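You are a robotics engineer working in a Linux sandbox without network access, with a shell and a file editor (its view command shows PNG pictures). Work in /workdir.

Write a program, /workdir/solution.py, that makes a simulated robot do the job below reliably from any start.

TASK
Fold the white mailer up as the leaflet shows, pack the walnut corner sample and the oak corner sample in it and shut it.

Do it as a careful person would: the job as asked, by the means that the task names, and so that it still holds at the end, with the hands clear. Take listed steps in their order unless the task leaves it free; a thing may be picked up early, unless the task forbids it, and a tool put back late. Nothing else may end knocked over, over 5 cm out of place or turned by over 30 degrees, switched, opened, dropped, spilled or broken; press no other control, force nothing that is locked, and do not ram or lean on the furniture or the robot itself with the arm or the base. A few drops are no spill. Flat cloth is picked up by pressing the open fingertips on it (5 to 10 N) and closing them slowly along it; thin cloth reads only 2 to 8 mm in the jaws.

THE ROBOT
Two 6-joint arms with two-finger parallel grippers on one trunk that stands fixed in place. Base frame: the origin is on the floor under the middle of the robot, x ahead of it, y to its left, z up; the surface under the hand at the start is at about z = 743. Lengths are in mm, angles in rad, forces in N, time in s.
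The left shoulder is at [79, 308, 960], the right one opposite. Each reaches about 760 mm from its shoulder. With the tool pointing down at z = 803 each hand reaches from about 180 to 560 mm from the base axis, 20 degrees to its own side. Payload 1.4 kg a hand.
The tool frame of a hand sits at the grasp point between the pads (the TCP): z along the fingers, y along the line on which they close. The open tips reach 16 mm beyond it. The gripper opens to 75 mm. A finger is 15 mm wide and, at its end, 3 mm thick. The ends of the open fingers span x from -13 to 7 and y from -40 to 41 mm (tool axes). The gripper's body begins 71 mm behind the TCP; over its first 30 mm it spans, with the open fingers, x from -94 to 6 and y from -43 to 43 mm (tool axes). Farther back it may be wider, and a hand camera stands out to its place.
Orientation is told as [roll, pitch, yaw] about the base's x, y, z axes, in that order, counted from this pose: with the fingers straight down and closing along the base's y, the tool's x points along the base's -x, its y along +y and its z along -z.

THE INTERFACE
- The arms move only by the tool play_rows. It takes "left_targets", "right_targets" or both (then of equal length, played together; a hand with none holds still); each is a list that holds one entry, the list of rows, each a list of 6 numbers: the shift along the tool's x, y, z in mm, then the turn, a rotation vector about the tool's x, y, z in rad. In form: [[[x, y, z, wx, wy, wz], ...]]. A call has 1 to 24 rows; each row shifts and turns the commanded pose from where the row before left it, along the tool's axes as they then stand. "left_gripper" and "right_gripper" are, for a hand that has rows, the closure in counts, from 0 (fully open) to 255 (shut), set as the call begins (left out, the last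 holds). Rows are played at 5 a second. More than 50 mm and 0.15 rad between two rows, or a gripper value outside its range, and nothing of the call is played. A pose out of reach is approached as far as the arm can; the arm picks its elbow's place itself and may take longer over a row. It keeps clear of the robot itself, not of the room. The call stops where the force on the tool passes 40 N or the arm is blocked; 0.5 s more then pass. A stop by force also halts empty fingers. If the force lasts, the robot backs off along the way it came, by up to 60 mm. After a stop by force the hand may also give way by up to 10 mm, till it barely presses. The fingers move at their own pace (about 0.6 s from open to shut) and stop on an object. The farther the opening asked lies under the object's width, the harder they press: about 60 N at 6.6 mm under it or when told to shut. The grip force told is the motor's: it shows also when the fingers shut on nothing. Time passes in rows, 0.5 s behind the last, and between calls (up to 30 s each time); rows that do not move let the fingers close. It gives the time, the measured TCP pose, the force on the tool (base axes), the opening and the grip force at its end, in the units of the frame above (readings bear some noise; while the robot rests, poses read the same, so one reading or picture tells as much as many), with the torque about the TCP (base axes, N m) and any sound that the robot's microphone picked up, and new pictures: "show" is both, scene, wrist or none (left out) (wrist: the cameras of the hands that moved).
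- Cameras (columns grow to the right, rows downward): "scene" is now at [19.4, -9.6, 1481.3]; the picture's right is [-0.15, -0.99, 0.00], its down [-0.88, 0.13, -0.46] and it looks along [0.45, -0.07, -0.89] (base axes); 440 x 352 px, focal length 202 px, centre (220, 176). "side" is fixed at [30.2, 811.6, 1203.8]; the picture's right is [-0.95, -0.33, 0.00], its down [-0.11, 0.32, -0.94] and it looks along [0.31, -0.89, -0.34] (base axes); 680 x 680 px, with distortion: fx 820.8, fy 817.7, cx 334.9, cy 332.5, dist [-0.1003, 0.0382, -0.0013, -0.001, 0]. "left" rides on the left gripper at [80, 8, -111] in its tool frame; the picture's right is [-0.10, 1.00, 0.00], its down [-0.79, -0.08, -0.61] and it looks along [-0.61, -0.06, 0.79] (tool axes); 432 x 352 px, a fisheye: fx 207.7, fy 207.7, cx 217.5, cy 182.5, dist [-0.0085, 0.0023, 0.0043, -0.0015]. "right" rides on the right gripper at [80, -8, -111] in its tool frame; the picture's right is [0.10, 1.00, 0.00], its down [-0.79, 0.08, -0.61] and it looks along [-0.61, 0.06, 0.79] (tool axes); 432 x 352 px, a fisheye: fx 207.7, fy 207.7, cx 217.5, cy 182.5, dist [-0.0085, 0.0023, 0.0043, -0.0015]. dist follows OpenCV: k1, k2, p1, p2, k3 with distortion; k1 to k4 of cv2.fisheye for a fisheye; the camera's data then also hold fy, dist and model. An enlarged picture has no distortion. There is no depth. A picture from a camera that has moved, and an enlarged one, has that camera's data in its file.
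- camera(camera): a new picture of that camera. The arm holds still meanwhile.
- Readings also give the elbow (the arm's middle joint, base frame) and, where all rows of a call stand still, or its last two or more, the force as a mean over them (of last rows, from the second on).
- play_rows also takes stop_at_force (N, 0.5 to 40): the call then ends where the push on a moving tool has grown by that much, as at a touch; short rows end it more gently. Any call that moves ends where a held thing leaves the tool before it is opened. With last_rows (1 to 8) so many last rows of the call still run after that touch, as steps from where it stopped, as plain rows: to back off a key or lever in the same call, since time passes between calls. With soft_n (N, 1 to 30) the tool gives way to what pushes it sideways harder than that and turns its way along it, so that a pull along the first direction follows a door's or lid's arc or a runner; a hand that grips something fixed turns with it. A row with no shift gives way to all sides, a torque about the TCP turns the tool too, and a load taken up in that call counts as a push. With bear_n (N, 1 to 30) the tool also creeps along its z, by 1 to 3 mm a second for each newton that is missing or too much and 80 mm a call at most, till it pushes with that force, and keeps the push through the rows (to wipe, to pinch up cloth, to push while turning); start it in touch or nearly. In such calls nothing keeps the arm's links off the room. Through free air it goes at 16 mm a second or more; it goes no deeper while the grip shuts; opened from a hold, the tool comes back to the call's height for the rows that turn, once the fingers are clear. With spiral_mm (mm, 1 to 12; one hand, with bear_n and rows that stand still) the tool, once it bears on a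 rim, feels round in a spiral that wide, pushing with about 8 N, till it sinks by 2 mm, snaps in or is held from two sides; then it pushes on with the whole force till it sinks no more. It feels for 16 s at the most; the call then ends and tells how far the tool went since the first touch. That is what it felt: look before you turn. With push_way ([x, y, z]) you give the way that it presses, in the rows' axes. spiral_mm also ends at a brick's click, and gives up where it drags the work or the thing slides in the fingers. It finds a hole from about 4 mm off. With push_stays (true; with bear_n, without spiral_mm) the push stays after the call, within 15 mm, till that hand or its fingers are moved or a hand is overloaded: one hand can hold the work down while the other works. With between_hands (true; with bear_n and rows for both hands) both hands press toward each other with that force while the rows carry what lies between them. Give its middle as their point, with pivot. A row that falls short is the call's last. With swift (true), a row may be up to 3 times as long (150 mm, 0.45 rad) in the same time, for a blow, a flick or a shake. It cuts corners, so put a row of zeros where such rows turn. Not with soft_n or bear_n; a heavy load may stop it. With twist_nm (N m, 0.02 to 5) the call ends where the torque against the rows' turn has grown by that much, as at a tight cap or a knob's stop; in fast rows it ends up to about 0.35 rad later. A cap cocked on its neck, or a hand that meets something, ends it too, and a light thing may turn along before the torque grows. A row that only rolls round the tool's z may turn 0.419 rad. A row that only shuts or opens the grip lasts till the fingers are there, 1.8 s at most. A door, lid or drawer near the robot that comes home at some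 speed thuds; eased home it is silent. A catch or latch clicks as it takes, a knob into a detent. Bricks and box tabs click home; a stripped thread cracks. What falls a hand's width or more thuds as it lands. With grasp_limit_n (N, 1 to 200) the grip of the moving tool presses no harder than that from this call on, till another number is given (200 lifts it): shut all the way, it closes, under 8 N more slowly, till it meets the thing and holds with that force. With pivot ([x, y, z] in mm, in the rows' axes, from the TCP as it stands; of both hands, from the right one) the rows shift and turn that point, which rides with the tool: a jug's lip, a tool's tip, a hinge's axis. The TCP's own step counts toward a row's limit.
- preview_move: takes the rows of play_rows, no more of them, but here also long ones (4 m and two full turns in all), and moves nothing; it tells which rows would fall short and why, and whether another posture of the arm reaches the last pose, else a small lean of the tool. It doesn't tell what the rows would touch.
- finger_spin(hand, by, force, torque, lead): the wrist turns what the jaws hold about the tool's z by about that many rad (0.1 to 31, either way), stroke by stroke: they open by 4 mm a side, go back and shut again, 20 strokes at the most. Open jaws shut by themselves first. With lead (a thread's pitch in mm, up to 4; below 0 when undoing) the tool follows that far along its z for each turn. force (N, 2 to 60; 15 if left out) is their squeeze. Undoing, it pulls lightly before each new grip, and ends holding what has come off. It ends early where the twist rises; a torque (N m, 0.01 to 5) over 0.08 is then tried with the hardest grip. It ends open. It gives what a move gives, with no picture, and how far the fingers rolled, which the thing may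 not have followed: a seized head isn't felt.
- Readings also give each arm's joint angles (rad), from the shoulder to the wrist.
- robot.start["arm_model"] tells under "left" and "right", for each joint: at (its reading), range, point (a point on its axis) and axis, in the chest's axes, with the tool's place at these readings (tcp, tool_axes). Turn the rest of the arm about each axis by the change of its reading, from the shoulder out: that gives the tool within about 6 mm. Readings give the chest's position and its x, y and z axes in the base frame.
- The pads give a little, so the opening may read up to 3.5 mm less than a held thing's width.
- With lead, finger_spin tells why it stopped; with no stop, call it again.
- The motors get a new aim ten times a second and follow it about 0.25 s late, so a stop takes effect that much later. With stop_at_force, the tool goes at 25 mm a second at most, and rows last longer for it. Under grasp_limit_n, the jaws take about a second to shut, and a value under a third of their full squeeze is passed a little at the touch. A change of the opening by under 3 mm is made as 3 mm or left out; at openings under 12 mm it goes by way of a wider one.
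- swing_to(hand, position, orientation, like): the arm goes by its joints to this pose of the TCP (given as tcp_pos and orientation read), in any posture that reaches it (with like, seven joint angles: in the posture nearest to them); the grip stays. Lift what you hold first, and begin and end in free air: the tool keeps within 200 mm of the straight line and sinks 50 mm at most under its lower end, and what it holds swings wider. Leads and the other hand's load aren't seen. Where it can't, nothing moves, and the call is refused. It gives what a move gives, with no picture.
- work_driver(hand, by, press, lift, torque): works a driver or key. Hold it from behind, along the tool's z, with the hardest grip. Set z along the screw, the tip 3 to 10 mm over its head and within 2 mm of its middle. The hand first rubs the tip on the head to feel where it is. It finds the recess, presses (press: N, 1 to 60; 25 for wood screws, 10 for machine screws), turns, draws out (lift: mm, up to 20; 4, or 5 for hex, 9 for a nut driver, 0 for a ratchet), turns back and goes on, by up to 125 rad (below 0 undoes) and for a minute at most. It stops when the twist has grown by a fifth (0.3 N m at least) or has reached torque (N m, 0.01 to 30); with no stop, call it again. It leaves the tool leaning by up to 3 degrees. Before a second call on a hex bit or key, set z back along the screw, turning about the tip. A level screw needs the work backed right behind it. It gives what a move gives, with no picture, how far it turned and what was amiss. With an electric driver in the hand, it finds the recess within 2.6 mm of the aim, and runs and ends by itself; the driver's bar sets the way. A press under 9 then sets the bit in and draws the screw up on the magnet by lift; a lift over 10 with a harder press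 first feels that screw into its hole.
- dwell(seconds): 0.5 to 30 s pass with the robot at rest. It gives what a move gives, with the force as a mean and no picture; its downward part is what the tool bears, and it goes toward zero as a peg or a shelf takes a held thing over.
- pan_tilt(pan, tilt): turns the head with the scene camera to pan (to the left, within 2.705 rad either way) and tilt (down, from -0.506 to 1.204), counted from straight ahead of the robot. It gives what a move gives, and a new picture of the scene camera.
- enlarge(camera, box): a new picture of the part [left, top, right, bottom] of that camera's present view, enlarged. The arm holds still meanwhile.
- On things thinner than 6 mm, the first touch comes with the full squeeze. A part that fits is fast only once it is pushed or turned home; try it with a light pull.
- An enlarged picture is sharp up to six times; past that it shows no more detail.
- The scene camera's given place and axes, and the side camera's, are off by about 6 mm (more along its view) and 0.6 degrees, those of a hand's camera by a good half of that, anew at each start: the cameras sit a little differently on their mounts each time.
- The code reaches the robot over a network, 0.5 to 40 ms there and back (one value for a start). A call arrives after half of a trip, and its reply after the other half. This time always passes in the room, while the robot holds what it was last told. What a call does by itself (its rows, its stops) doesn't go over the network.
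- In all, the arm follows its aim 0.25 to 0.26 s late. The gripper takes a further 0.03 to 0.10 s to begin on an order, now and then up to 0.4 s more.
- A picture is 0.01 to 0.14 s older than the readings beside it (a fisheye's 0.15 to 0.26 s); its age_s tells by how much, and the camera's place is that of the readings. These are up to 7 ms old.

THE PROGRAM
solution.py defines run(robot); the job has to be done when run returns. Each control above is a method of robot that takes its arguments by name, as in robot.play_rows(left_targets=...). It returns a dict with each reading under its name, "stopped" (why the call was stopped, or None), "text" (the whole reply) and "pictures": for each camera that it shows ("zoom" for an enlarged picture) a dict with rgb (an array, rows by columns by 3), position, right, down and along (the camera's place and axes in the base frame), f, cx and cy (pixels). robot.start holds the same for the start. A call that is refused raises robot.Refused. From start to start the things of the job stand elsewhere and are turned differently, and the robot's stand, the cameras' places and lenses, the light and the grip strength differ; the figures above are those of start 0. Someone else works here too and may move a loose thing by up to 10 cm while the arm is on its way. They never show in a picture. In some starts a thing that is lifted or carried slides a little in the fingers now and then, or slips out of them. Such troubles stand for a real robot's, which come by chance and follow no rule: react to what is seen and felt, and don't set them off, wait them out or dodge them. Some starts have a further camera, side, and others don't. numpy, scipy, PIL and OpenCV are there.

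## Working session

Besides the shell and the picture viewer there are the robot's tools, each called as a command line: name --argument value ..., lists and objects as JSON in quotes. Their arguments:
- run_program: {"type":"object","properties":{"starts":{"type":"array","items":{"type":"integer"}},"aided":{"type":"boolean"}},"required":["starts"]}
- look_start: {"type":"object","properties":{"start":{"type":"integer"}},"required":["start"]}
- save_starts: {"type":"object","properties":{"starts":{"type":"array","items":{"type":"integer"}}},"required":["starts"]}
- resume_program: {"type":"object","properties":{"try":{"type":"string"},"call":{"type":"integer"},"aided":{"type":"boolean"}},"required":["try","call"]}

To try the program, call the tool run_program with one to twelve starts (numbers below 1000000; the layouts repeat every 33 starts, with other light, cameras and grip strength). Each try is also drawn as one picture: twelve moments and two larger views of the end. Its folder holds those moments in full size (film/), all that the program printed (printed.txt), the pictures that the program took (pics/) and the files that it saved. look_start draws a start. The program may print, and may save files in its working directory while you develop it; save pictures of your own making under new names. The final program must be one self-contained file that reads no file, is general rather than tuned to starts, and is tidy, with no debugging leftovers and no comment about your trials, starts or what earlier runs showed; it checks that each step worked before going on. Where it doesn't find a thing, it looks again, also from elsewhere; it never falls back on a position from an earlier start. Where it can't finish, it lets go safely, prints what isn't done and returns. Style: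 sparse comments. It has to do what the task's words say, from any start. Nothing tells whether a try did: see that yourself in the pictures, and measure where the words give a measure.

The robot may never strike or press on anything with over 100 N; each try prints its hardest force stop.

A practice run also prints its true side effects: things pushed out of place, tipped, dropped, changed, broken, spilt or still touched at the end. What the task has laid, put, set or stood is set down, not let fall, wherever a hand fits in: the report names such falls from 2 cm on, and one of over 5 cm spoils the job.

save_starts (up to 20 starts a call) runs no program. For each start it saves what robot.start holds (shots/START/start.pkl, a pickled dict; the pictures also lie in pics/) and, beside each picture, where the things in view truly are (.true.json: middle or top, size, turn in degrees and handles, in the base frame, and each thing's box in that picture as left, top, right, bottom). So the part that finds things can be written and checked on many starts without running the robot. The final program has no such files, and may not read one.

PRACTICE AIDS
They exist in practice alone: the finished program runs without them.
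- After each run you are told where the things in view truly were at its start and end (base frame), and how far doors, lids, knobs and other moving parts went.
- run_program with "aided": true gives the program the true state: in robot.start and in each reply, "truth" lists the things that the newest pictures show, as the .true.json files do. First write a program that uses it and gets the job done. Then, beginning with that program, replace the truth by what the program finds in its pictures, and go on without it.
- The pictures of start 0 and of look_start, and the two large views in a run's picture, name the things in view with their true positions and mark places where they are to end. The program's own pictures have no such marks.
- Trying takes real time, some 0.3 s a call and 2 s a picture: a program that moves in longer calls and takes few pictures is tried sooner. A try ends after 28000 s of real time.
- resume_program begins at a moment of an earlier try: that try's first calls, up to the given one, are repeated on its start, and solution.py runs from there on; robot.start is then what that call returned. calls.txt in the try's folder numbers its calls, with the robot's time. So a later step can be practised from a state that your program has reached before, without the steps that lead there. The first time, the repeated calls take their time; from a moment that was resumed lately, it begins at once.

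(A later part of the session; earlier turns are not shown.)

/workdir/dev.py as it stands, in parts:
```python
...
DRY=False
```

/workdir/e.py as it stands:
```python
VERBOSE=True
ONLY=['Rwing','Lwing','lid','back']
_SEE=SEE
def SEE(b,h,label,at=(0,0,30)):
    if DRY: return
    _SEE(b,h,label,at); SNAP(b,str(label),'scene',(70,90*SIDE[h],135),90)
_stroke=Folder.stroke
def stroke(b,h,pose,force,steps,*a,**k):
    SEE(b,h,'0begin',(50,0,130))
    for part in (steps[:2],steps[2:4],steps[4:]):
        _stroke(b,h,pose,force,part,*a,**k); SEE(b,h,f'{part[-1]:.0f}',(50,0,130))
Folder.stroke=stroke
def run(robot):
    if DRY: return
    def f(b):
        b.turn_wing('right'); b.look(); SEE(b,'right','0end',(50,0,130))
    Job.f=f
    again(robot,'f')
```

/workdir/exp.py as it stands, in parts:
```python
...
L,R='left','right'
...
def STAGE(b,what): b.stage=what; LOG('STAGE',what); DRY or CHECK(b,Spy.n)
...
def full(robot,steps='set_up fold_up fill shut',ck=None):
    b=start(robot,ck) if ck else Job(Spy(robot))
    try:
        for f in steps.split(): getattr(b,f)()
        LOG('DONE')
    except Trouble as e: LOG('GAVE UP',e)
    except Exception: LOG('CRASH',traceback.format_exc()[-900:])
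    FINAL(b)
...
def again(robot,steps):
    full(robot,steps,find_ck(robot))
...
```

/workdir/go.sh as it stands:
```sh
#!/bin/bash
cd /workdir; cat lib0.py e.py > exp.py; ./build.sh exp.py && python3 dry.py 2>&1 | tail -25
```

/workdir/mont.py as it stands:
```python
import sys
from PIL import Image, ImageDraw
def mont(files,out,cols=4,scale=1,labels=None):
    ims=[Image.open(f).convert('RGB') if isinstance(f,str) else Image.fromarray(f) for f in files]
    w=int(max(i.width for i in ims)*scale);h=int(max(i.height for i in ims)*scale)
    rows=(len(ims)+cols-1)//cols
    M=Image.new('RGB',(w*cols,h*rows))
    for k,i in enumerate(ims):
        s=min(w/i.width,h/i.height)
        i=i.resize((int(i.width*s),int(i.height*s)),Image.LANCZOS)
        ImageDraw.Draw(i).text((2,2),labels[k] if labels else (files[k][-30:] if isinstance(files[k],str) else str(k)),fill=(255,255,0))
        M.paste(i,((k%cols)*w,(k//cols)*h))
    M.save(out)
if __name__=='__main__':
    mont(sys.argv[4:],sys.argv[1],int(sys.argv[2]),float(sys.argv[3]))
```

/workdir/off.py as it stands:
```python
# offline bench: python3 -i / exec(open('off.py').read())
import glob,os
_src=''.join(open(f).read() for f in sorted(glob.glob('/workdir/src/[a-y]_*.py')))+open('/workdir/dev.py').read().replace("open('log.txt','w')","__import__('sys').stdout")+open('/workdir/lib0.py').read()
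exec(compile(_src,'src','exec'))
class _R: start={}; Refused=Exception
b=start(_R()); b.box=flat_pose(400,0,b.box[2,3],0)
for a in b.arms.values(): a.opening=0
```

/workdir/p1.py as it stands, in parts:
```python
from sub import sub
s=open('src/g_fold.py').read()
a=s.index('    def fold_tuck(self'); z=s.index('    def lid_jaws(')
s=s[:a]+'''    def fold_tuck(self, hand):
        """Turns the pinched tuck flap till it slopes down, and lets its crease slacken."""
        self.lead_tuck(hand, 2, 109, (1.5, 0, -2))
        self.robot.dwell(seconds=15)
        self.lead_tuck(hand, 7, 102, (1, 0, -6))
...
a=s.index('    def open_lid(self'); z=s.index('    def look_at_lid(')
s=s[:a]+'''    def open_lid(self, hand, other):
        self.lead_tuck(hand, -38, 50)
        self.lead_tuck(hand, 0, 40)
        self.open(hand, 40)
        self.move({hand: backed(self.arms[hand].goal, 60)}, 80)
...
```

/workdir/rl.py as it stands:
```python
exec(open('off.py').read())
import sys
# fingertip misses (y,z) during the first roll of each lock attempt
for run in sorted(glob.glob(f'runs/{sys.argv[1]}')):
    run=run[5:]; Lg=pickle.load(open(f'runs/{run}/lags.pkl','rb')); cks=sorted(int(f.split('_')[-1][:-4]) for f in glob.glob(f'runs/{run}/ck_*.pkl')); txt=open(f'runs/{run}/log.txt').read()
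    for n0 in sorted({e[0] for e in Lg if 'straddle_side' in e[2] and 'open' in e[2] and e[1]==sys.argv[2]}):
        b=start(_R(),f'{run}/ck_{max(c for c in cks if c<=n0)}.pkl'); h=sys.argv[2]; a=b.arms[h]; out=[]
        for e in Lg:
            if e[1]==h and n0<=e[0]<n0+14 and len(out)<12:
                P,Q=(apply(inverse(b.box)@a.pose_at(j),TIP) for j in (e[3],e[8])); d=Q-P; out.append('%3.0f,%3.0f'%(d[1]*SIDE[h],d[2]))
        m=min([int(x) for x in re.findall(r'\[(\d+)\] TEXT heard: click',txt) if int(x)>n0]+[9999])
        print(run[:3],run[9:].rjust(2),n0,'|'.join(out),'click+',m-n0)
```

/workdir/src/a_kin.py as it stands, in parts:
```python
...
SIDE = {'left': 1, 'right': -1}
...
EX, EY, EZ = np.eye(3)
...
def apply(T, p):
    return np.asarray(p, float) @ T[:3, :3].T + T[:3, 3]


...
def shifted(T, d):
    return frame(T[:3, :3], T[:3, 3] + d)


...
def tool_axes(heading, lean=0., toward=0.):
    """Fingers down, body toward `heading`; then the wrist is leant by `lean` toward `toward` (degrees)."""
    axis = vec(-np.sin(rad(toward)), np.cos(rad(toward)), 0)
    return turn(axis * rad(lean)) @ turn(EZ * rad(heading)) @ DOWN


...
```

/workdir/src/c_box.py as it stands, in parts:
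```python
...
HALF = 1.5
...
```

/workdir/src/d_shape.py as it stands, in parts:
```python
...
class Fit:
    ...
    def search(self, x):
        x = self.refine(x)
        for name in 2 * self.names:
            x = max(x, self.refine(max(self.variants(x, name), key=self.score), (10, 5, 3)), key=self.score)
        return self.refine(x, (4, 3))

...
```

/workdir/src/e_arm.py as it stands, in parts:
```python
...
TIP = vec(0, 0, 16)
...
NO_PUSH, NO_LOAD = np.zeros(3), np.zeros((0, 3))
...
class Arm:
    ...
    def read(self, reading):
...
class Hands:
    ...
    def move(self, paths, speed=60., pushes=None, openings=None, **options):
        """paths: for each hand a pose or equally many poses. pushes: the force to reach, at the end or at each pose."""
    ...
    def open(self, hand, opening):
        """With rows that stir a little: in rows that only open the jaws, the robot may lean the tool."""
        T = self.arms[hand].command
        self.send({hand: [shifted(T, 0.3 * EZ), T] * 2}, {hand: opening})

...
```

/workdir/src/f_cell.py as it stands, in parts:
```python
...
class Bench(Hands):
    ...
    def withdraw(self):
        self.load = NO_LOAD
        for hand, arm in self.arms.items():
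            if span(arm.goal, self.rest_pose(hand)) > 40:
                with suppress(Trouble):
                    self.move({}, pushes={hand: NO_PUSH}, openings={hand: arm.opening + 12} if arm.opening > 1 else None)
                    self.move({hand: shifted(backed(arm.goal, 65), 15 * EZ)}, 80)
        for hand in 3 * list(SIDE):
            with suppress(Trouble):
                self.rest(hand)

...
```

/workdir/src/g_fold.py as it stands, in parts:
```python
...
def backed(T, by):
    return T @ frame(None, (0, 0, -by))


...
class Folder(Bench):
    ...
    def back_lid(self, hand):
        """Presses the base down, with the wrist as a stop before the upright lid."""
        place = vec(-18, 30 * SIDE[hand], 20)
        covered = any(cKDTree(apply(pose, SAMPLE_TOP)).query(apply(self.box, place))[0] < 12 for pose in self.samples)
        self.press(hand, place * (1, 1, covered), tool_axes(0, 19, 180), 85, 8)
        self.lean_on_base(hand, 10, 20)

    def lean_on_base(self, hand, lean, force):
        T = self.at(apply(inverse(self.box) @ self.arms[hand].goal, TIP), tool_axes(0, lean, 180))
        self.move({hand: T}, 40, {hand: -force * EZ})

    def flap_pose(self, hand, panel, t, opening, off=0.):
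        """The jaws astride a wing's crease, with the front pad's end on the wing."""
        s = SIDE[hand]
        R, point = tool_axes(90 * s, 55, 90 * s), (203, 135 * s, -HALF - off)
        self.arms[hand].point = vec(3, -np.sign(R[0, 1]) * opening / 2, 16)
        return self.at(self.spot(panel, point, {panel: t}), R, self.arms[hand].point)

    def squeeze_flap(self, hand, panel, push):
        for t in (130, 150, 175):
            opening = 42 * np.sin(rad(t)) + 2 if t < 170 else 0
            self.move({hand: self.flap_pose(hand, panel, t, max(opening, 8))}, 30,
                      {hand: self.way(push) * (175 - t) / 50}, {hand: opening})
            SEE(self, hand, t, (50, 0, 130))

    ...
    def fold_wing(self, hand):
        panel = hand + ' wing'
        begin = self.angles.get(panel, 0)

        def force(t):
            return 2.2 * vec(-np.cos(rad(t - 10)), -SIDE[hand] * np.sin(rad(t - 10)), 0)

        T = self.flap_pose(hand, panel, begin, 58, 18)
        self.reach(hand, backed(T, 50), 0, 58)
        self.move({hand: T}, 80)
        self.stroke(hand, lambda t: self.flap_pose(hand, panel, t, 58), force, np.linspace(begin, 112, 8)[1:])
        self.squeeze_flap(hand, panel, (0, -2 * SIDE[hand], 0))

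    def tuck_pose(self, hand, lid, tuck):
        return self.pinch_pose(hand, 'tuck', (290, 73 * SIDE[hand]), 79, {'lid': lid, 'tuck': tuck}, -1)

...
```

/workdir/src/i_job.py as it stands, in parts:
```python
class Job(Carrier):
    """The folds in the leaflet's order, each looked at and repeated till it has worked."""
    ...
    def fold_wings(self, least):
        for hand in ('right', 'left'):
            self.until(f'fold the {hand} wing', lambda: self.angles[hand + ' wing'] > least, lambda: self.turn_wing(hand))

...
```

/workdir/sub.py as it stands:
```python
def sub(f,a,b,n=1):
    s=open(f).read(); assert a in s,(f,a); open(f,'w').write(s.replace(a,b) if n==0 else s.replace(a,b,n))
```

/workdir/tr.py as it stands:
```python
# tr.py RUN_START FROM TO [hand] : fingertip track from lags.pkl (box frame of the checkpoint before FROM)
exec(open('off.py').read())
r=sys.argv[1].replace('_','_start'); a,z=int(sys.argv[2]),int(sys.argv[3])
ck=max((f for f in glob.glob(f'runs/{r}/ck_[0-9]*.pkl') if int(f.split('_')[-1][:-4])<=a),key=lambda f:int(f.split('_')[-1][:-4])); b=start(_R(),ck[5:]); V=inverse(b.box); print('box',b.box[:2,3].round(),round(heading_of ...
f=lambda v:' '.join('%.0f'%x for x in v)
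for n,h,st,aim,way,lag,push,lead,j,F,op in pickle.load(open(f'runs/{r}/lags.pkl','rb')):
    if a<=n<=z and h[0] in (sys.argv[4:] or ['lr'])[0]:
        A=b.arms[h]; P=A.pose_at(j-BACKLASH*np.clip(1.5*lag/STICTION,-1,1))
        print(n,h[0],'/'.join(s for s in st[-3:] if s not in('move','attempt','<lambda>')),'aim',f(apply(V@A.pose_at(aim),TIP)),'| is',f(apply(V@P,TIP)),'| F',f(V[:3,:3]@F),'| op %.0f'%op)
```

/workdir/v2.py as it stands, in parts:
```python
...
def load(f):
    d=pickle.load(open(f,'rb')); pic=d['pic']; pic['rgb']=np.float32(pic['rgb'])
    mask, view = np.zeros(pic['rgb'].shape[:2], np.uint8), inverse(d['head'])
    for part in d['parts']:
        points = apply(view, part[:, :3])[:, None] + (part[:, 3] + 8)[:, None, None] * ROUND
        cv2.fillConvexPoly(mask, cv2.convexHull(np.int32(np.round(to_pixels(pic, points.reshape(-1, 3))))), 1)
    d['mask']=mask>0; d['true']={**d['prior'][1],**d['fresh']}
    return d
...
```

```bash
cd /workdir && python3 - <<'EOF'
from sub import sub
sub('src/f_cell.py','''                    self.move({}, pushes={hand: NO_PUSH}, openings={hand: arm.opening + 12} if arm.opening > 1 else None)
                    self.move({hand: shifted(backed(arm.goal, 65), 15 * EZ)}, 80)
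''','''                    low = apply(arm.pose, TIP)[2] < self.table + 22
                    self.move({}, pushes={hand: NO_PUSH}, openings={hand: arm.opening + 12 if low else 75})
                    self.move({hand: shifted(backed(arm.goal, 18), 6 * EZ)}, 60)
                    self.open(hand, 75)
                    self.move({hand: shifted(backed(arm.goal, 50), 10 * EZ)}, 80)
''')
sub('src/g_fold.py','''        R, point = tool_axes(90 * s, 55, 90 * s), (203, 135 * s, -HALF - off)
''','''        R, point = tool_axes(90 * s, 55, 90 * s), (203, s * np.interp(t, (80, 130, 150, 175), (131, 135, 133, 128)), -HALF - off)
''')
sub('src/g_fold.py','''        self.lean_on_base(hand, 10, 20)

''','''        self.lean_on_base(hand, 10, 20)
        self.angles['lid'] = -6

''')
sub('src/g_fold.py','''        self.squeeze_flap(hand, panel, (0, -2 * SIDE[hand], 0))
''','''        self.squeeze_flap(hand, panel, (0, -2 * SIDE[hand], 0))
        if begin > 50:
            self.robot.dwell(seconds=4)
''')
EOF
grep -n "withdraw\|back_lid" src/*.py | cut -c1-140
cat > e_wing.py <<'EOF'
def run(robot):
    if DRY: return full(robot,'fold_up shut','006_start22/ck_cal.pkl')
    def f(b): b.fold_wings(83)
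    Job.f=f
    again(robot,'f')
EOF
cp e_wing.py e.py; ./go.sh; cat src/h_carry.py
```

```text
src/f_cell.py:95:                self.withdraw()
src/f_cell.py:116:    def withdraw(self):
src/g_fold.py:334:    def back_lid(self, hand):
src/h_carry.py:90:    def withdraw(self):
src/h_carry.py:99:        super().withdraw()
src/i_job.py:9:            self.withdraw()
src/i_job.py:37:        self.withdraw()
src/i_job.py:209:        self.back_lid(other)
src/i_job.py:285:            job.withdraw()
CMD slab 21 left ['run:2533', 'full:2512', 'fold_up:2246', 'until:2038', 'attempt:2023', 'lock_left:2202', 'roll_side:1525']
TIGHT ['close_lid:2280', 'pinch_tuck:1626', 'pinch:1443'] left relax [-2. -4.  1.] gap 266 [ 85.  73. 222.]
dry ok
# Around the mailer: where the hands pass low over the board, and where they need room above it.
LOW_ZONES = (rectangle((-115, -380), (110, 380)), rectangle((150, 0), (280, 305)))
HIGH_ZONE = np.array([(-130, 0, 0), (-130, -460, 0), (55, -460, 0), (103, -400, 0), (118, -365, 0), (118, 0, 0)])
FAR_LEFT = np.array([(265, 365, 0), (225, 410, 0)])
MIDDLE = vec(70, 0, 0)
CORNERS = np.concatenate([panel[3] for panel in PANELS.values()])


def shoulder_distance(hand, place):
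    return np.linalg.norm(place[..., :2] - (60, 300 * SIDE[hand]), axis=-1)


def pointing_down(hand, place):
    """Tool axes in which the hand reaches a place easily."""
    heading = deg(np.arctan2(place[1] - 300 * SIDE[hand], place[0] - 60))
    roll = np.interp(place[0], (230, 310), (1, 0)) * (np.copysign(90, heading) - heading)
    R = tool_axes(heading + roll, np.interp(shoulder_distance(hand, place), (420, 640), (0, 38)), heading + 180)
    return turn(EY * rad(np.interp(place[0], (165, 255), (40, 0)))) @ R


def grasp(heading, lean, along=9., skew=0.):
    """A tool pose in a sample's frame, with the jaws across one of its two legs."""
    R = tool_axes(heading + skew, lean, heading + skew + 180)
    place = vec(along, -27.5, 0) if heading % 180 == 0 else vec(-27.5, along, 0)
    return frame(R, place + 6 * abs(np.sin(rad(lean))) * EZ - R @ TIP)


def slot(heading):
    """A sample's place in the tray; the one that is turned half round from it completes a frame."""
    return flat_pose(2, 19.5 if heading % 360 >= 180 else -19.5, HALF, heading)


class Carrier(Folder):
    """Carries the samples and slides the flat blank."""

    def ease(self, hand, T, things=None):
        """How well the hand can stand at T and come down to it."""
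        ease = min(25, *(200 * self.arms[hand].joints_for(shifted(T, z * EZ))[1] - 6 for z in (0, 50)))
        if ease < -12:
            return ease
        ease = min(ease, *self.clearance(hand, T, 62)[1:] + (0, 10))
        return ease if things is None else ease - np.sqrt(self.crowding(hand, [shifted(T, 4 * EZ)], 60, things))

    def things_beside(self, index):
        pose = self.samples.pop(index)
        things = cKDTree(self.obstacles())
        self.samples.insert(index, pose)
        return things

    def grasps(self, index):
        """The ways to take a sample: ease, hand, the grasp to close with and the grasp that results."""
        pose, things, ways = self.samples[index], self.things_beside(index), []
        for hand, heading, lean, along, skew in itertools.product(SIDE, range(0, 360, 90), (-20, 5, 30, 45), (9, 27), (0, 18, -18, 34, -34)):
            ease = self.ease(hand, pose @ grasp(heading, lean, along, skew), things)
            if ease > -12:
                ways.append((ease - lean / 10 - along / 3 - abs(skew) / 2, hand, grasp(heading, lean, along, skew), grasp(heading, lean, along)))
        return sorted(ways, key=lambda way: -way[0])

    def pick(self, hand, index, G):
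        """Returns False if the sample no longer lies where it was seen."""
        arm, expected = self.arms[hand], self.samples[index]
        arm.point = TIP
        self.reach(hand, shifted(expected @ G, 50 * EZ), 110, 62, 4)
        pose = self.lying_near(self.hand_view(hand), arm.camera, expected, 30)
        if pose is None or apart(pose, expected) > 25:
            return False
        del self.samples[index]
        self.move({hand: [shifted(pose @ G, 28 * EZ), shifted(pose @ G, 2 * EZ)]}, 50)
        self.move({}, pushes={hand: -4 * EZ})
        self.grip(hand, 0, 200)
        LOG('picked', arm.opening, apply(inverse(pose) @ arm.pose, TIP), apart(pose, expected))
        self.check_hold(hand)
        self.load, self.taken = apply(inverse(G), SAMPLE_TOP - 10 * EZ), (hand, pose @ G)
        self.move({}, pushes={hand: NO_PUSH})
        return True

    def check_hold(self, hand):
        if not 11 < self.arms[hand].opening < 28:
            raise Trouble('the sample is not in the jaws')

    def set_down(self, hand, T):
        self.settle(hand, within=2)
        self.check_hold(hand)
        self.move({hand: T}, 30)
        self.move({}, pushes={hand: -3 * EZ})
        self.load = NO_LOAD
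        self.open(hand, 38)
        self.move({hand: shifted(T, 35 * EZ)}, 40, {hand: NO_PUSH})

    def withdraw(self):
        """A sample that is still in the jaws first goes back to where it was taken."""
        for _ in range(2):
            if len(self.load):
                with suppress(Trouble):
                    hand, T = self.taken
                    self.check_hold(hand)
                    self.travel(hand, shifted(T, 10 * EZ), self.table + 100, speed=150)
                    self.set_down(hand, T)
        super().withdraw()

    def topple(self, index):
        """Tips a sample that stands on its edge over to the roomier side."""
        pose, things, options = self.samples[index], self.things_beside(index), []
        for hand, side in itertools.product(SIDE, (-1, 1)):
            R = pointing_down(hand, pose[:3, 3])
            path = [frame(R, apply(pose, (-27, 16, 9 + side * depth)) - R @ TIP) for depth in (-32, 28)]
            landing = apply(pose, [(40, -30, 9 + 35 * side), (-40, -30, 9 + 90 * side), (-15, -30, 9 + 90 * side)])
            room = min(15, things.query(landing)[0].min(), -self.plan.read(self.off_board, landing).max())
            options.append((min(self.ease(hand, T, things) for T in path) + room - 2 * side, hand, path))
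        _, hand, path = max(options, key=lambda option: option[0])
        LOG('topple', hand, _, path[0][:3, 3], path[1][:3, 3])
        self.arms[hand].point = TIP
        self.reach(hand, path[0], 115, 0, 3)
        self.move({hand: path[1]}, 25)
        self.move({hand: shifted(path[1], 50 * EZ)}, 80)
        self.rest(hand)

    def shift_sample(self, index, goals):
        """Lays a sample at one of the first goals that a hand can bring it to; False if there is none."""
        pose, things, options = self.samples[index], self.things_beside(index), []
        for first, hand, closing, held in self.grasps(index)[:8]:
            within_reach = (goal for goal in goals if shoulder_distance(hand, goal[:3, 3]) < 590 and self.ease(hand, goal @ held) > 15)
            for rank, goal in enumerate(itertools.islice(within_reach, 0, 120, 4)):
                second, turning = self.ease(hand, goal @ held, things), abs(heading_of(inverse(pose) @ goal))
                if second > 0:
                    options.append((first + second - rank / 5 - turning / 30, hand, closing, held, goal))
        if not options:
            return False
        _, hand, closing, held, goal = max(options, key=lambda option: option[0])
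        goal = shifted(goal, (self.ground(goal) - goal[2, 3]) * EZ)
        LOG('shift', hand, pose[:2, 3], goal[:2, 3], _)
        if self.pick(hand, index, closing):
            self.travel(hand, shifted(goal @ held, 10 * EZ), self.table + (100 if self.angles['front'] > 20 else 42), speed=150)
            self.set_down(hand, goal @ held)
            self.samples.insert(index, goal)
        self.lift_off(hand)
        self.rest(hand)
        return True

    def free_places(self, index, kept_clear):
        """Poses for a sample on the board and outside the mask, the near and roomy ones first."""
        plan, other = self.plan, self.plan.filled([apply(self.samples[1 - index], SAMPLE_OUTLINE)])
        room = np.min([plan.distance(kept_clear) - 8, -self.off_board - 3, self.off_stand - 35, plan.distance(other) - 30], 0)
        spots, places = plan.places[::3, ::3][room[::3, ::3] > 0], []
        for heading in range(0, 360, 30):
            least = plan.read(room, spots[:, None] + apply(flat_pose(0, 0, 0, heading), SAMPLE_TOP)[:, :2]).min(1)
            cost = np.linalg.norm(spots - self.samples[index][:2, 3], axis=1) - 4 * np.minimum(least, 20)
            places += [(c, flat_pose(*spot, self.table, heading)) for c, spot in zip(cost[least > 0], spots[least > 0])]
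        return [pose for _, pose in sorted(places, key=lambda place: place[0])]

    def in_the_way(self, kept_clear):
        distance = self.plan.distance(kept_clear)
        return [i for i, pose in enumerate(self.samples) if self.plan.read(distance, apply(pose, SAMPLE_OUTLINE)).min() < -5]

    def park(self, kept_clear):
        index = min(self.in_the_way(kept_clear), key=lambda i: self.samples[i][1, 3])
        if self.shift_sample(index, self.free_places(index, kept_clear)):
            return
        middle = vec(410, 0.3 * self.box[1, 3], self.table)
        if np.linalg.norm(self.samples[index][:3, 3] - middle) > 40:
            moved = self.shift_sample(index, [flat_pose(*middle, heading) for heading in range(0, 360, 8)])
        else:
            nook = self.plan.distance(self.plan.filled([apply(self.samples[1 - index], SAMPLE_OUTLINE)])) < 0
            moved = self.shift_sample(1 - index, self.free_places(1 - index, kept_clear | nook)[::-1])
        if not moved:
            raise Trouble('there is no place for a sample')

    def in_tray(self, pose):
        corners = apply(inverse(self.box) @ pose, SAMPLE_OUTLINE)
        return corners[:, 0].min() > -55 and corners[:, 0].max() < 68 and np.abs(corners[:, 1]).max() < 90

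    def in_slot(self, pose):
        return self.in_tray(pose) and any(apart(pose, self.box @ slot(heading)) < 45 for heading in self.slots_filled)

    def pack(self):
        """Lays one sample into the tray, or first puts it where it can be taken the right way."""
        outside = [i for i in (0, 1) if not self.in_slot(self.samples[i])]
        fallen_in = [i for i in outside if self.in_tray(self.samples[i])]

        def best_hand(index, heading):
            return max((self.ease(hand, self.samples[index] @ grasp(-heading, 30)), hand) for hand in SIDE)

        def merit(index, heading):
            if len(outside) == 2:
                return min(best_hand(index, heading)[0], 8) + 0.1 * max(-20, best_hand(1 - index, heading + 180)[0])
            other = apply(inverse(self.box) @ self.samples[1 - index], SAMPLE_TOP)
            return min(20, cKDTree(other).query(apply(slot(heading), SAMPLE_TOP))[0].min())

        index, heading = max(itertools.product(fallen_in or outside, range(0, 360, 90)), key=lambda choice: merit(*choice))
        (ease, hand), G = best_hand(index, heading), grasp(-heading, 30)
        LOG('pack', index, heading, hand, ease)
        if ease < 3 or fallen_in:
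            goals = self.free_places(index, self.plan.filled([apply(self.box, rectangle((-150, -200), (150, 200)))]))[::3]
            if not self.shift_sample(index, [T for T in goals[:300] if self.ease('left' if T[1, 3] > 0 else 'right', T @ G) > 20]):
                raise Trouble('a sample is out of reach')
        elif self.pick(hand, index, G):
            T = self.box @ slot(heading) @ G
            inward = self.way((-8, -0.9 * slot(heading)[1, 3], 0))
            self.travel(hand, shifted(T, inward + 88 * EZ), self.table + 100, speed=150, check=self.check_place)
            self.settle(hand, within=3)
            self.check_hold(hand)
            self.move({hand: [shifted(T, inward + 45 * EZ), shifted(T, 30 * EZ)]}, 50)
            self.set_down(hand, T)
            self.samples.insert(index, self.box @ slot(heading))
            self.slots_filled.append(heading)
            self.move({hand: [shifted(T, inward + 50 * EZ), shifted(T, inward + 90 * EZ)]}, 80)
        self.rest(hand)

    def awkwardness(self, pose):
        """How ill a place of the blank suits the arms, the board and what stands on it."""
        (x, y), plan = pose[:2, 3], self.plan
        heading = heading_of(pose) - 3 - 0.05 * y
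        borne = apply(pose, [(-75, 110, 0), (-75, -110, 0), (-25, 262, 0), (-25, -262, 0), (-110, 55, 0),
                             (300, 80, 0), (300, -80, 0)])
        overhang = max(0, *plan.read(self.off_board, borne))
        crowded = max(0, 18 - plan.read(self.off_stand, apply(pose, RIM)).min(), -self.off_stand[plan.filled([apply(pose, HIGH_ZONE)]) > 0].min())
        beyond = max(0, 15 - plan.read(self.off_fence, apply(pose, FAR_LEFT)).min())
        ills = vec(x - 388, max(0, 355 - x), y, heading, overhang, crowded, beyond)
        return np.sum((ills / (25, 7, 70, 3.5, 6, 5, 10)) ** 2)

    def work_place(self):
        def pose(x):
            return flat_pose(x[0], x[1], self.box[2, 3], x[2])
        steps = np.array([(20., 0, 0), (0, 40, 2), (0, 0, 3)])
        return min((pose(climb(lambda x: -self.awkwardness(pose(x)), (380, y, 3), steps)) for y in (-60, 30, 120)), key=self.awkwardness)

    def route(self, goal):
        """Poses of the blank on its way to the goal, clear of the stand."""
        routes = []
        for aside in itertools.product((0, -30, -60), (0, 40, 80, 120)):
            pivot = apply(goal, MIDDLE) + vec(*aside, 0)
            turning = [shifted(T, pivot - apply(T, MIDDLE)) for T in (self.box, goal)]
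            for stations in ([self.box, goal], [self.box, *turning, goal]):
                poses = [blend(A, B, t, MIDDLE) for A, B in zip(stations, stations[1:]) for t in
                         np.linspace(0, 1, 2 + int(np.abs(apply(A, CORNERS) - apply(B, CORNERS)).max() / 15))[1:]]
                near = max(0, 12 - min(self.plan.read(self.off_stand, apply(T, RIM)).min() for T in poses))
                routes.append((len(poses) + 5 * near, [self.box] + poses))
        return min(routes, key=lambda route: route[0])[1]

    def peg(self, hand, pose, corner, off=0.):
        """The shut fingers in one of the blank's four hollow corners."""
        R = pointing_down(hand, apply(pose, corner * (72, 176, 0)))
        size = np.abs((pose[:3, :3].T @ R)[:, :2]) @ (7.5, 2.5)
        return frame(R, apply(pose, corner * (vec(64, 168.5, 0) + size + off) - HALF * EZ) + 6 * np.hypot(*R[:2, 2]) * EZ - R @ TIP)

    def catch_up(self, *hands):
        """Pushes on as far as hands that drag the mailer trail their aim."""
        for _ in range(3):
            self.move({}, pushes={hand: arm.push + (apply(arm.goal, TIP) - apply(arm.pose, TIP)) * (0.1, 0.1, 0) + EZ / 2
                                  for hand, arm in self.arms.items() if hand in hands})

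    def slide(self, route):
        """Two fingers in opposite corners take the blank along as far as they reach."""
        clockwise, options = heading_of(inverse(route[0]) @ route[-1]) < 0, []
        for x, y in itertools.product((1, -1), repeat=2):
            corners, count = {'left': vec(x, y, 0), 'right': vec(-x, -y, 0)}, 0
            for pose in route:
                pegs = {hand: self.peg(hand, pose, corners[hand]) for hand in SIDE}
                if (min(self.room(hand, T, 0) for hand, T in pegs.items()) < -12 or
                        gap(*(self.arms[hand].balls(T, 0) for hand, T in pegs.items())) < 35):
                    break
                count += 1
            options.append((count * (1 + 0.5 * ((x * y < 0) == clockwise)), count, corners))
        _, count, corners = max(options, key=lambda option: option[0])
        LOG('slide', count, len(route), corners['left'])
        if count < 2:
            raise Trouble('the mailer is out of reach')

        def pegs(pose, off=0., up=0.):
            return {hand: shifted(self.peg(hand, pose, corners[hand], off), up * EZ) for hand in SIDE}

        for hand, T in pegs(route[0], 13, 14).items():
            self.arms[hand].point = TIP
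            self.reach(hand, T, 70, 0, 2.5)
        self.move(pegs(route[0], 13), 25)
        stations = [pegs(route[0], 13)] + [pegs(pose) for pose in route[:count]]
        paths = {hand: [station[hand] for station in stations] for hand in SIDE}
        pushes = {hand: [2.5 * unit(apply(B, TIP) - apply(A, TIP) + 1e-3) - 4 * EZ for A, B in zip(path, path[1:])]
                  for hand, path in paths.items()}
        self.move({}, pushes={hand: pushes[hand][0] for hand in SIDE})
        self.move({hand: path[1:] for hand, path in paths.items()}, 45, pushes)
        self.catch_up(*SIDE)
        self.box = route[count - 1]
        self.move(pegs(self.box, 6, 2), 30, dict.fromkeys(SIDE, NO_PUSH))
        self.move(pegs(self.box, 8, 50), 80)
        self.rest()

    def drag(self, goal):
        """Brings the half-made mailer to the goal by its upright front wall."""
        def path(hand, flip, side):
            R = across(-EX, 90 - self.angles['front'], side, flip)
            G = frame(R, self.spot('front', (-110, 45 * SIDE[hand], 0)) - R @ TIP)
            return hand, [blend(self.box, goal, t, MIDDLE) @ G for t in np.linspace(0, 1, 5)]

        hand, poses = max((path(*way) for way in itertools.product(SIDE, (1, -1), (15, 0, 30))),
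                          key=lambda option: min(20, *(self.room(option[0], T, 36) for T in option[1])))
        self.arms[hand].point = TIP
        self.reach(hand, backed(poses[0], 40), 110, 36, 3)
        self.move({hand: poses[0]}, 50)
        self.settle(hand, within=2)
        self.grip(hand, 0, 12)
        self.move({hand: poses[1:]}, 50, {hand: [-2 * EZ] * 4})
        self.catch_up(hand)
        self.box = goal
        self.move({}, pushes={hand: NO_PUSH}, openings={hand: 36}, grasp_limit_n=200)
        self.move({hand: backed(poses[-1], 45)}, 60)
        self.rest(hand)
```

resume_program --try "138_start6" --call 502 --aided true

```text
start 6: the program ran to its end; ended at 921 s after 59 calls; force stops 0; side effects: none; picture: runs/141_start6/film.png
truly, at the start (base frame, mm): white mailer middle [435.0, 68.0, 758.0], turned -78.0 degrees; walnut corner sample middle [651.0, 472.0, 767.0], turned -16.0 degrees; white mailer inside top [439.0, 69.0, 760.0], turned -78.0 degrees; oak corner sample middle [603.0, -327.0, 767.0], turned -133.0 degrees; shirt mount middle [301.0, 739.0, 756.0], turned -78.0 degrees; white mailer left inner wall middle [392.0, 272.0, 758.0], turned to -0.0 degrees (shut 90.0, open 0.0); white mailer left wall top middle [399.0, 239.0, 758.0], turned to -0.0 degrees (shut 90.0, open 0.0); white mailer left front ear middle [313.0, 180.0, 758.0], turned to -0.0 degrees (shut 90.0, open 0.0); white mailer left outer wall middle [406.0, 205.0, 758.0], turned to 0.0 degrees (shut 90.0, open 0.0); white mailer right inner wall middle [478.0, -137.0, 758.0], turned to -0.0 degrees (shut 90.0, open 0.0); white mailer right front ear middle [368.0, -84.0, 758.0], turned to -0.0 degrees (shut 90.0, open 0.0);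 white mailer right wall top middle [471.0, -103.0, 758.0], turned to -0.0 degrees (shut 90.0, open 0.0); white mailer left back ear middle [502.0, 220.0, 758.0], turned to 0.0 degrees (shut 90.0, open 0.0); white mailer right outer wall middle [464.0, -69.0, 758.0], turned to 0.0 degrees (shut 90.0, open 0.0)
truly, at the end (base frame, mm): white mailer middle [410.0, 60.0, 758.0], turned -85.0 degrees; walnut corner sample middle [651.0, 472.0, 767.0], turned -16.0 degrees; white mailer inside top [414.0, 60.0, 760.0], turned -85.0 degrees; oak corner sample middle [603.0, -327.0, 767.0], turned -133.0 degrees; white mailer left lid wing middle [449.0, 160.0, 889.0], turned to 91.3 degrees (shut 90.0, open 0.0); white mailer left wall top middle [402.0, 165.0, 821.0], turned to 92.3 degrees (shut 90.0, open 0.0); white mailer right wall top middle [419.0, -45.0, 821.0], turned to 91.7 degrees (shut 90.0, open 0.0); white mailer right lid wing middle [465.0, -32.0, 889.0], turned to 91.3 degrees (shut 90.0, open 0.0); white mailer lid middle [480.0, 66.0, 886.0], turned to -1.3 degrees (shut 90.0, open 0.0); white mailer left outer wall middle [401.0, 168.0, 790.0], turned to 89.6 degrees (shut 90.0, open 0.0); white mailer left inner wall middle [402.0, 161.0, 790.0], turned to 87.0 degrees (shut 90.0, open 0.0); white mailer tuck flap middle [484.0, 66.0, 979.0], turned to 0.1 degrees (shut 90.0, open 0.0); white mailer right outer wall middle [419.0, -48.0, 790.0], turned to 89.6 degrees (shut 90.0, open 0.0); white mailer right front ear middle [382.0, -48.0, 789.0], turned to 89.6 degrees (shut 90.0, open 0.0); white mailer right inner wall middle [418.0, -41.0, 790.0], turned to 87.6 degrees (shut 90.0, open 0.0); white mailer back wall middle [477.0, 65.0, 790.0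], turned to 89.0 degrees (shut 90.0, open 0.0)
truly, parts that move: white mailer left inner wall turns from 90 (shut) to 0 (open) degrees: -0 at the start, -0 to 87 on the way, 87 at the end; white mailer left wall top turns from 90 (shut) to 0 (open) degrees: -0 at the start, -0 to 92.4 on the way, 92.3 at the end; white mailer left front ear turns from 90 (shut) to 0 (open) degrees: -0 at the start, -0 to -0 on the way, -0 at the end; white mailer left outer wall turns from 90 (shut) to 0 (open) degrees: 0 at the start, 0 to 89.6 on the way, 89.6 at the end; white mailer right inner wall turns from 90 (shut) to 0 (open) degrees: -0 at the start, -0 to 87.6 on the way, 87.6 at the end; white mailer right front ear turns from 90 (shut) to 0 (open) degrees: -0 at the start, -0 to 89.6 on the way, 89.6 at the end; white mailer right wall top turns from 90 (shut) to 0 (open) degrees: -0 at the start, -0 to 91.7 on the way, 91.7 at the end; white mailer left back ear turns from 90 (shut) to 0 (open) degrees: 0 at the start, 0 to 0 on the way, 0 at the end
```

```bash
cd /workdir && cat runs/141_start6/log.txt | cut -c1-200;  python3 tr.py 141_6 300 900 | grep squeeze_flap; python3 rl.py '138_start15' left; sed -n '/lock the left/,$p' runs/138_start15/log.txt | cut -c1-220
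```

```text
[0] FROM /workdir/runs/138_start6 502
[502] STAGE fold the right wing
[520] TEXT the left forearm leant on something, up to 7 N
[521] TEXT the left forearm leant on something, up to 11 N
[522] TEXT the left forearm leant on something, up to 10 N
[532] look (0,-1,-0) q88 lid=-3
[532] STAGE fold the left wing
[549] TEXT the right forearm leant on something, up to 6 N
[550] TEXT the right forearm leant on something, up to 10 N
[551] TEXT the right forearm leant on something, up to 4 N
[561] look (-1,0,1) q84 lid=-3
[561] DONE
[561] FINAL right lid wing=91.3@131 lid=-1.3@128 left lid wing=91.3@131 back wall=89.0@32 tuck flap=0.1@221 wal@9 oak@9
138 15 423   4, -5|  0, -5| -3,  4| -2,  3| -1,  3| -1,  3| -2, 16| -5, 23| -8, 22| -6,  4|  2, -4 click+ 9576
138 15 484  -1, -5| -3, -4| -4, -1| -3, -5| -2, -4| -2, -3| -2,  1| -2, -1| -2, -3| -1, -3| -1, -1|  4,  2 click+ 9515
138 15 561  -1,  1| -2,  0| -3,  3| -3, -8| -1, -6|  1, -5|  1,  0|  0, -5| -0, -4|  0, -3|  4, -1|  4,  3 click+ 9438
[374] STAGE lock the left side
[393] look (0,-0,0) q96
[399] look (-0,0,0) q96 Lfe=71 Lbe=69 Louter=37 Linner=17
[415] look (0,-0,-0) q96 back=68 Lfe=76 Louter=29 Rfe=82 Rbe=82 !Rfe=98
[421] look (0,-1,0) q94 front=92 back=66 Lfe=89 Lbe=85 Louter=84 Rfe=78 !Rfe=120
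[430] STOPPED stopped in row 7 (left hand): the held thing left the tool; the comman [-2.2, 2.5, 5.8] [-0.5, 0.5, 2.6]
[431] TROUBLE the fingers slid off the side ['lock_left:2196', 'roll_side:1525']
[438] look (1,1,2) q95 front=81 back=61 Lfe=80 Lbe=69 Louter=52 Linner=50 Rbe=69
[438] STAGE lock the left side
[455] look (1,-0,0) q95
[461] look (-0,0,0) q95 Lfe=78 Lbe=70 Louter=51
[476] look (0,0,0) q95 back=77 Lbe=73 Louter=39 Rbe=88 !Rfe=103
[482] look (0,-0,-0) q93 front=92 Lfe=82 Lbe=85 Rfe=86 Rbe=93 !Lfe=90 !Rfe=125 !Rbe=103
[491] STOPPED stopped in row 4 (left hand): the held thing left the tool; the comman [0.7, 0.9, 3.2] [-1.6, -0.8, 1.9]
[509] TROUBLE the fingers slid off the side ['lock_left:2197', 'seat_side:1556', 'roll_side:1525']
[516] look (0,-3,1) q95 front=81 back=78 Louter=48 Linner=19 Rfe=78 Rbe=72 !Ltop=32 !Linner=79
[516] STAGE lock the left side
[535] look (0,-0,0) q94 !Ltop=32
[541] look (-0,0,-0) q95 front=78 back=75 Lfe=84 Louter=47 Linner=13 !Ltop=31 !Linner=75 !Lbe=76
[553] look (0,0,-0) q94 front=80 Lfe=78 Louter=38 Linner=16 Rfe=94 Rbe=73 !Ltop=31 !Linner=75 !Lbe=79 !Rbe=95
[559] look (-0,-1,0) q92 back=90 Lfe=83 Lbe=85 Linner=21 Rfe=99 !Lfe=90 !Ltop=31 !Linner=75 !Rfe=117 !Rbe=117
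[568] STOPPED stopped in row 4 (left hand): the held thing left the tool; the comman [0.7, -0.6, 0.3] [-1.5, 0.0, 1.6]
[586] TROUBLE the fingers slid off the side ['lock_left:2197', 'seat_side:1556', 'roll_side:1525']
[593] look (0,-4,0) q94 front=80 back=80 Lbe=46 Louter=48 Linner=29 Rfe=78 !Ltop=36 !Linner=78
[593] GAVE UP could not lock the left side
[593] FINAL back wall=80.0@32 left lid wing=-2.4@128 lid=-0.1@127 tuck flap=0.1@218 right lid wing=0.0@128 wal@9 oak@9Traceback (most recent call last):
  File "/workdir/tr.py", line 4, in <module>
    ck=max((f for f in glob.glob(f'runs/{r}/ck_[0-9]*.pkl') if int(f.split('_')[-1][:-4])<=a),key=lambda f:int(f.split('_')[-1][:-4])); b=start(_R(),ck[5:]); V=inverse(b.box); print('box',b.box[:2,3].round(),round(heading_of(b.box)))
ValueError: max() iterable argument is empty
```

```bash
cd /workdir && sed -n '/loosen the front/,/lock the left/p' runs/138_start15/log.txt | cut -c1-200; python3 tr.py 138_15 400 421 r; python3 - <<'EOF'
import pickle,glob
from PIL import Image
import numpy as np
ims=[]
for n in (399,415,421,438,476,482):
    d=pickle.load(open(f'runs/138_start15/fit_{n:04d}.pkl','rb'))
    pic=[x for x in (d if isinstance(d,(tuple,list)) else d.values()) if isinstance(x,dict) and 'rgb' in x][0]
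    Image.fromarray(np.uint8(np.clip(pic['rgb'],0,255))).save(f'/tmp/f{n}.png')
EOF
python3 mont.py /tmp/m.png 3 0.9 /tmp/f399.png /tmp/f415.png /tmp/f421.png /tmp/f438.png /tmp/f476.png /tmp/f482.png
```

```text
[204] STAGE loosen the front wall
[211] look (0,-0,0) q95
[218] toe 3.5
[219] toe 0.79
[221] pry [-4.3  4.6 -3.1] 64.5 11.7
[222] STOPPED stopped in row 14 (right hand): the force on the tool passed its limit [6.4, -2.1, 0.0] [0.4, -1.7, 3.8]
[222] TROUBLE a move was cut short ['loosen_front:2122', 'pry_front:1353', 'pry:1339', 'move:876', '_spy_send:2492', 'send:841']
[229] look (1,0,-0) q94 front=11
[229] STAGE raise the front wall
[240] look (-0,-0,0) q94
[259] look (-0,1,-0) q97
[259] STAGE raise the back wall
[272] look (0,-0,0) q96
[295] look (2,-2,-1) q95 !Lwing=20
[304] look (-1,-0,1) q95 back=81 Lwing=15
[304] STAGE flatten the left wing
[316] look (0,-0,0) q93
[326] look (0,0,-0) q95 back=76
[326] STAGE turn the left ears in
[329] look (-0,0,-0) q95 Rinner=11
[345] look (-0,0,-0) q95 front=73 back=62 Lfe=72 Lbe=69
[345] STAGE turn the right ears in
[359] look (-0,0,-0) q96
[374] look (0,0,0) q96 Rbe=71
[374] STAGE lock the left side
box [390.  -1.] 2
400 r reach/travel aim -8 -52 112 | is -13 -56 109 | F -2 1 -4 | op 0
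402 r reach/travel aim 0 -86 112 | is -6 -88 107 | F 5 -0 -3 | op 0
403 r reach/travel/open aim 0 -86 112 | is -3 -88 108 | F 4 0 -3 | op 74
405 r reach/travel aim 0 -86 86 | is -8 -89 78 | F 0 0 2 | op 74
406 r straddle_ears/reach/settle aim 0 -86 86 | is -6 -89 78 | F -0 1 3 | op 74
407 r straddle_ears/reach/settle aim 0 -86 86 | is -3 -88 83 | F 3 0 -3 | op 74
408 r straddle_ears/reach/settle aim 0 -86 86 | is -2 -89 84 | F 1 0 1 | op 74
409 r straddle_ears/reach/settle aim 0 -86 86 | is -2 -89 84 | F 0 1 2 | op 74
410 r straddle_ears/reach/settle aim 0 -86 86 | is -3 -88 84 | F 1 -0 2 | op 74
411 r lock_left/straddle_ears aim 0 -86 69 | is -10 -86 73 | F -3 -0 8 | op 74
412 r lock_left/clamp_ears aim 0 -81 66 | is -14 -85 68 | F -3 -5 15 | op 62
413 r lock_left/clamp_ears aim 0 -73 62 | is -13 -77 66 | F -4 -4 15 | op 49
414 r lock_left/clamp_ears aim 0 -68 60 | is -9 -73 63 | F -3 -4 15 | op 41
417 r lock_left/clamp_ears aim 0 -64 58 | is -7 -67 59 | F -2 -2 14 | op 35
418 r lock_left/clamp_ears aim 0 -61 56 | is -7 -64 58 | F 0 -3 14 | op 32
419 r lock_left/clamp_ears aim 0 -55 56 | is -9 -58 56 | F 0 -2 13 | op 29
420 r lock_left aim 0 -55 56 | is -8 -58 55 | F 0 -2 21 | op 29
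```

View /tmp/m.png

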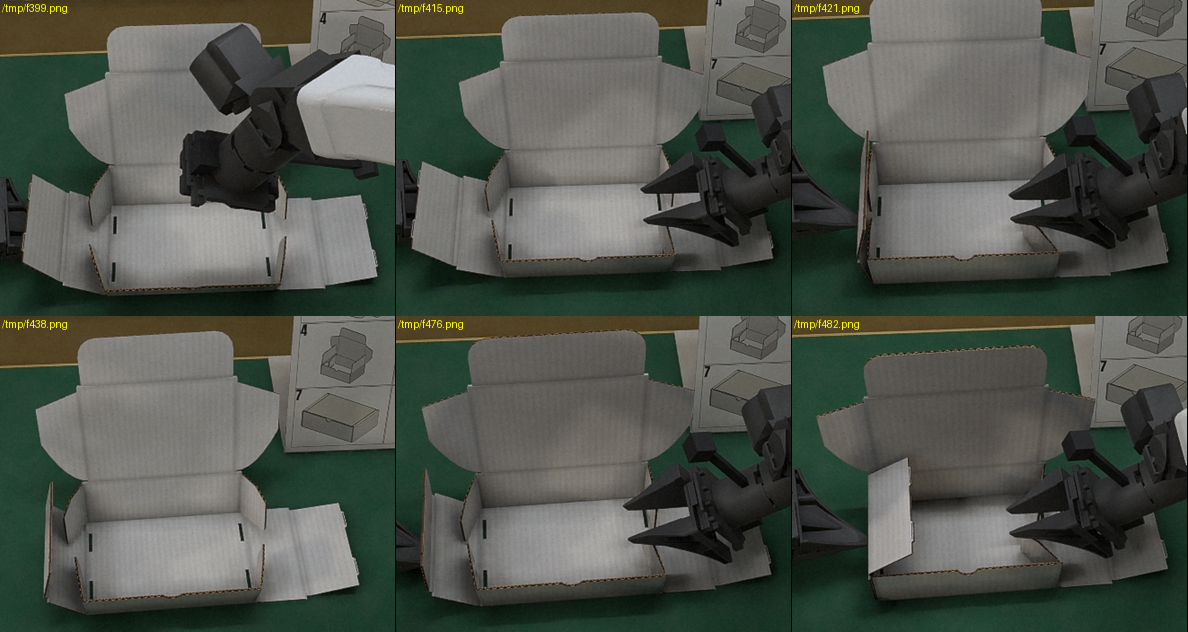

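```bash
cd /workdir; python3 - <<'EOF'
import pickle,glob,re
for d in sorted(glob.glob('runs/1[23]*_start*')):
    try: L=open(d+'/log.txt').read()
    except OSError: continue
    if 'STAGE turn the left ears' not in L or 'STAGE lock the left' not in L: continue
    out=[]
    def ang(n):
        try: a=pickle.load(open(f'{d}/ck_{n}.pkl','rb'))[1]['angles']; return f"{a['front']:.0f}/{a['back']:.0f}"
        except Exception as e: return '-'
    for st in ('flatten the left','turn the left ears','turn the right ears','lock the left'):
        m=re.search(r'\[(\d+)\] STAGE '+st,L)
        out.append(ang(m.group(1)) if m else '-')
    rest=L[m.end():]
    looks=re.findall(r'\[(\d+)\] look',rest)[:4]
    print(d[5:],*out,'|',*[ang(n) for n in looks[1:]],L.count('STAGE lock the left'),L.count('STAGE lock the right'))
EOF
```

```text
122_start18 79/81 80/79 74/69 74/67 | 74/67 81/78 89/84 2 1
122_start19 79/83 79/76 76/70 74/68 | 74/67 81/76 89/82 1 1
122_start21 79/81 79/80 73/71 74/68 | 73/68 79/76 85/81 1 1
122_start25 79/82 79/81 75/69 74/67 | 73/67 81/77 90/85 1 1
134_start0 80/81 80/79 73/69 72/67 | 71/67 78/78 84/84 1 1
134_start1 81/81 81/80 74/70 74/66 | 72/66 79/74 87/81 1 1
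134_start19 80/83 81/77 73/68 73/68 | 73/68 81/75 88/81 2 1
134_start2 80/81 81/80 75/70 74/68 | 74/67 79/76 85/84 1 1
134_start21 81/81 81/78 75/71 74/66 | 73/66 82/77 88/81 2 2
134_start23 79/82 79/81 73/70 75/67 | 74/67 81/76 89/81 1 1
134_start27 79/81 79/80 74/69 75/67 | 74/67 81/77 89/85 2 3
134_start3 81/81 81/79 74/69 75/67 | 74/67 80/76 89/83 1 1
138_start10 81/81 81/80 73/69 73/67 | 73/66 81/75 92/84 1 1
138_start15 78/81 79/76 73/62 73/62 | 72/62 84/68 92/66 3 0
138_start27 79/81 80/80 74/68 74/67 | 74/67 80/76 90/84 1 1
138_start4 79/82 79/81 74/71 75/70 | 74/70 81/77 90/85 1 1
138_start5 80/81 80/79 76/69 75/68 | 74/68 82/77 92/85 1 1
138_start6 79/82 79/81 75/70 75/69 | 74/69 81/77 89/84 1 1
138_start7 79/81 79/77 75/67 75/66 | 73/66 80/75 92/83 1 1
138_start8 79/81 79/79 75/69 75/66 | 74/66 79/75 89/83 1 1
```

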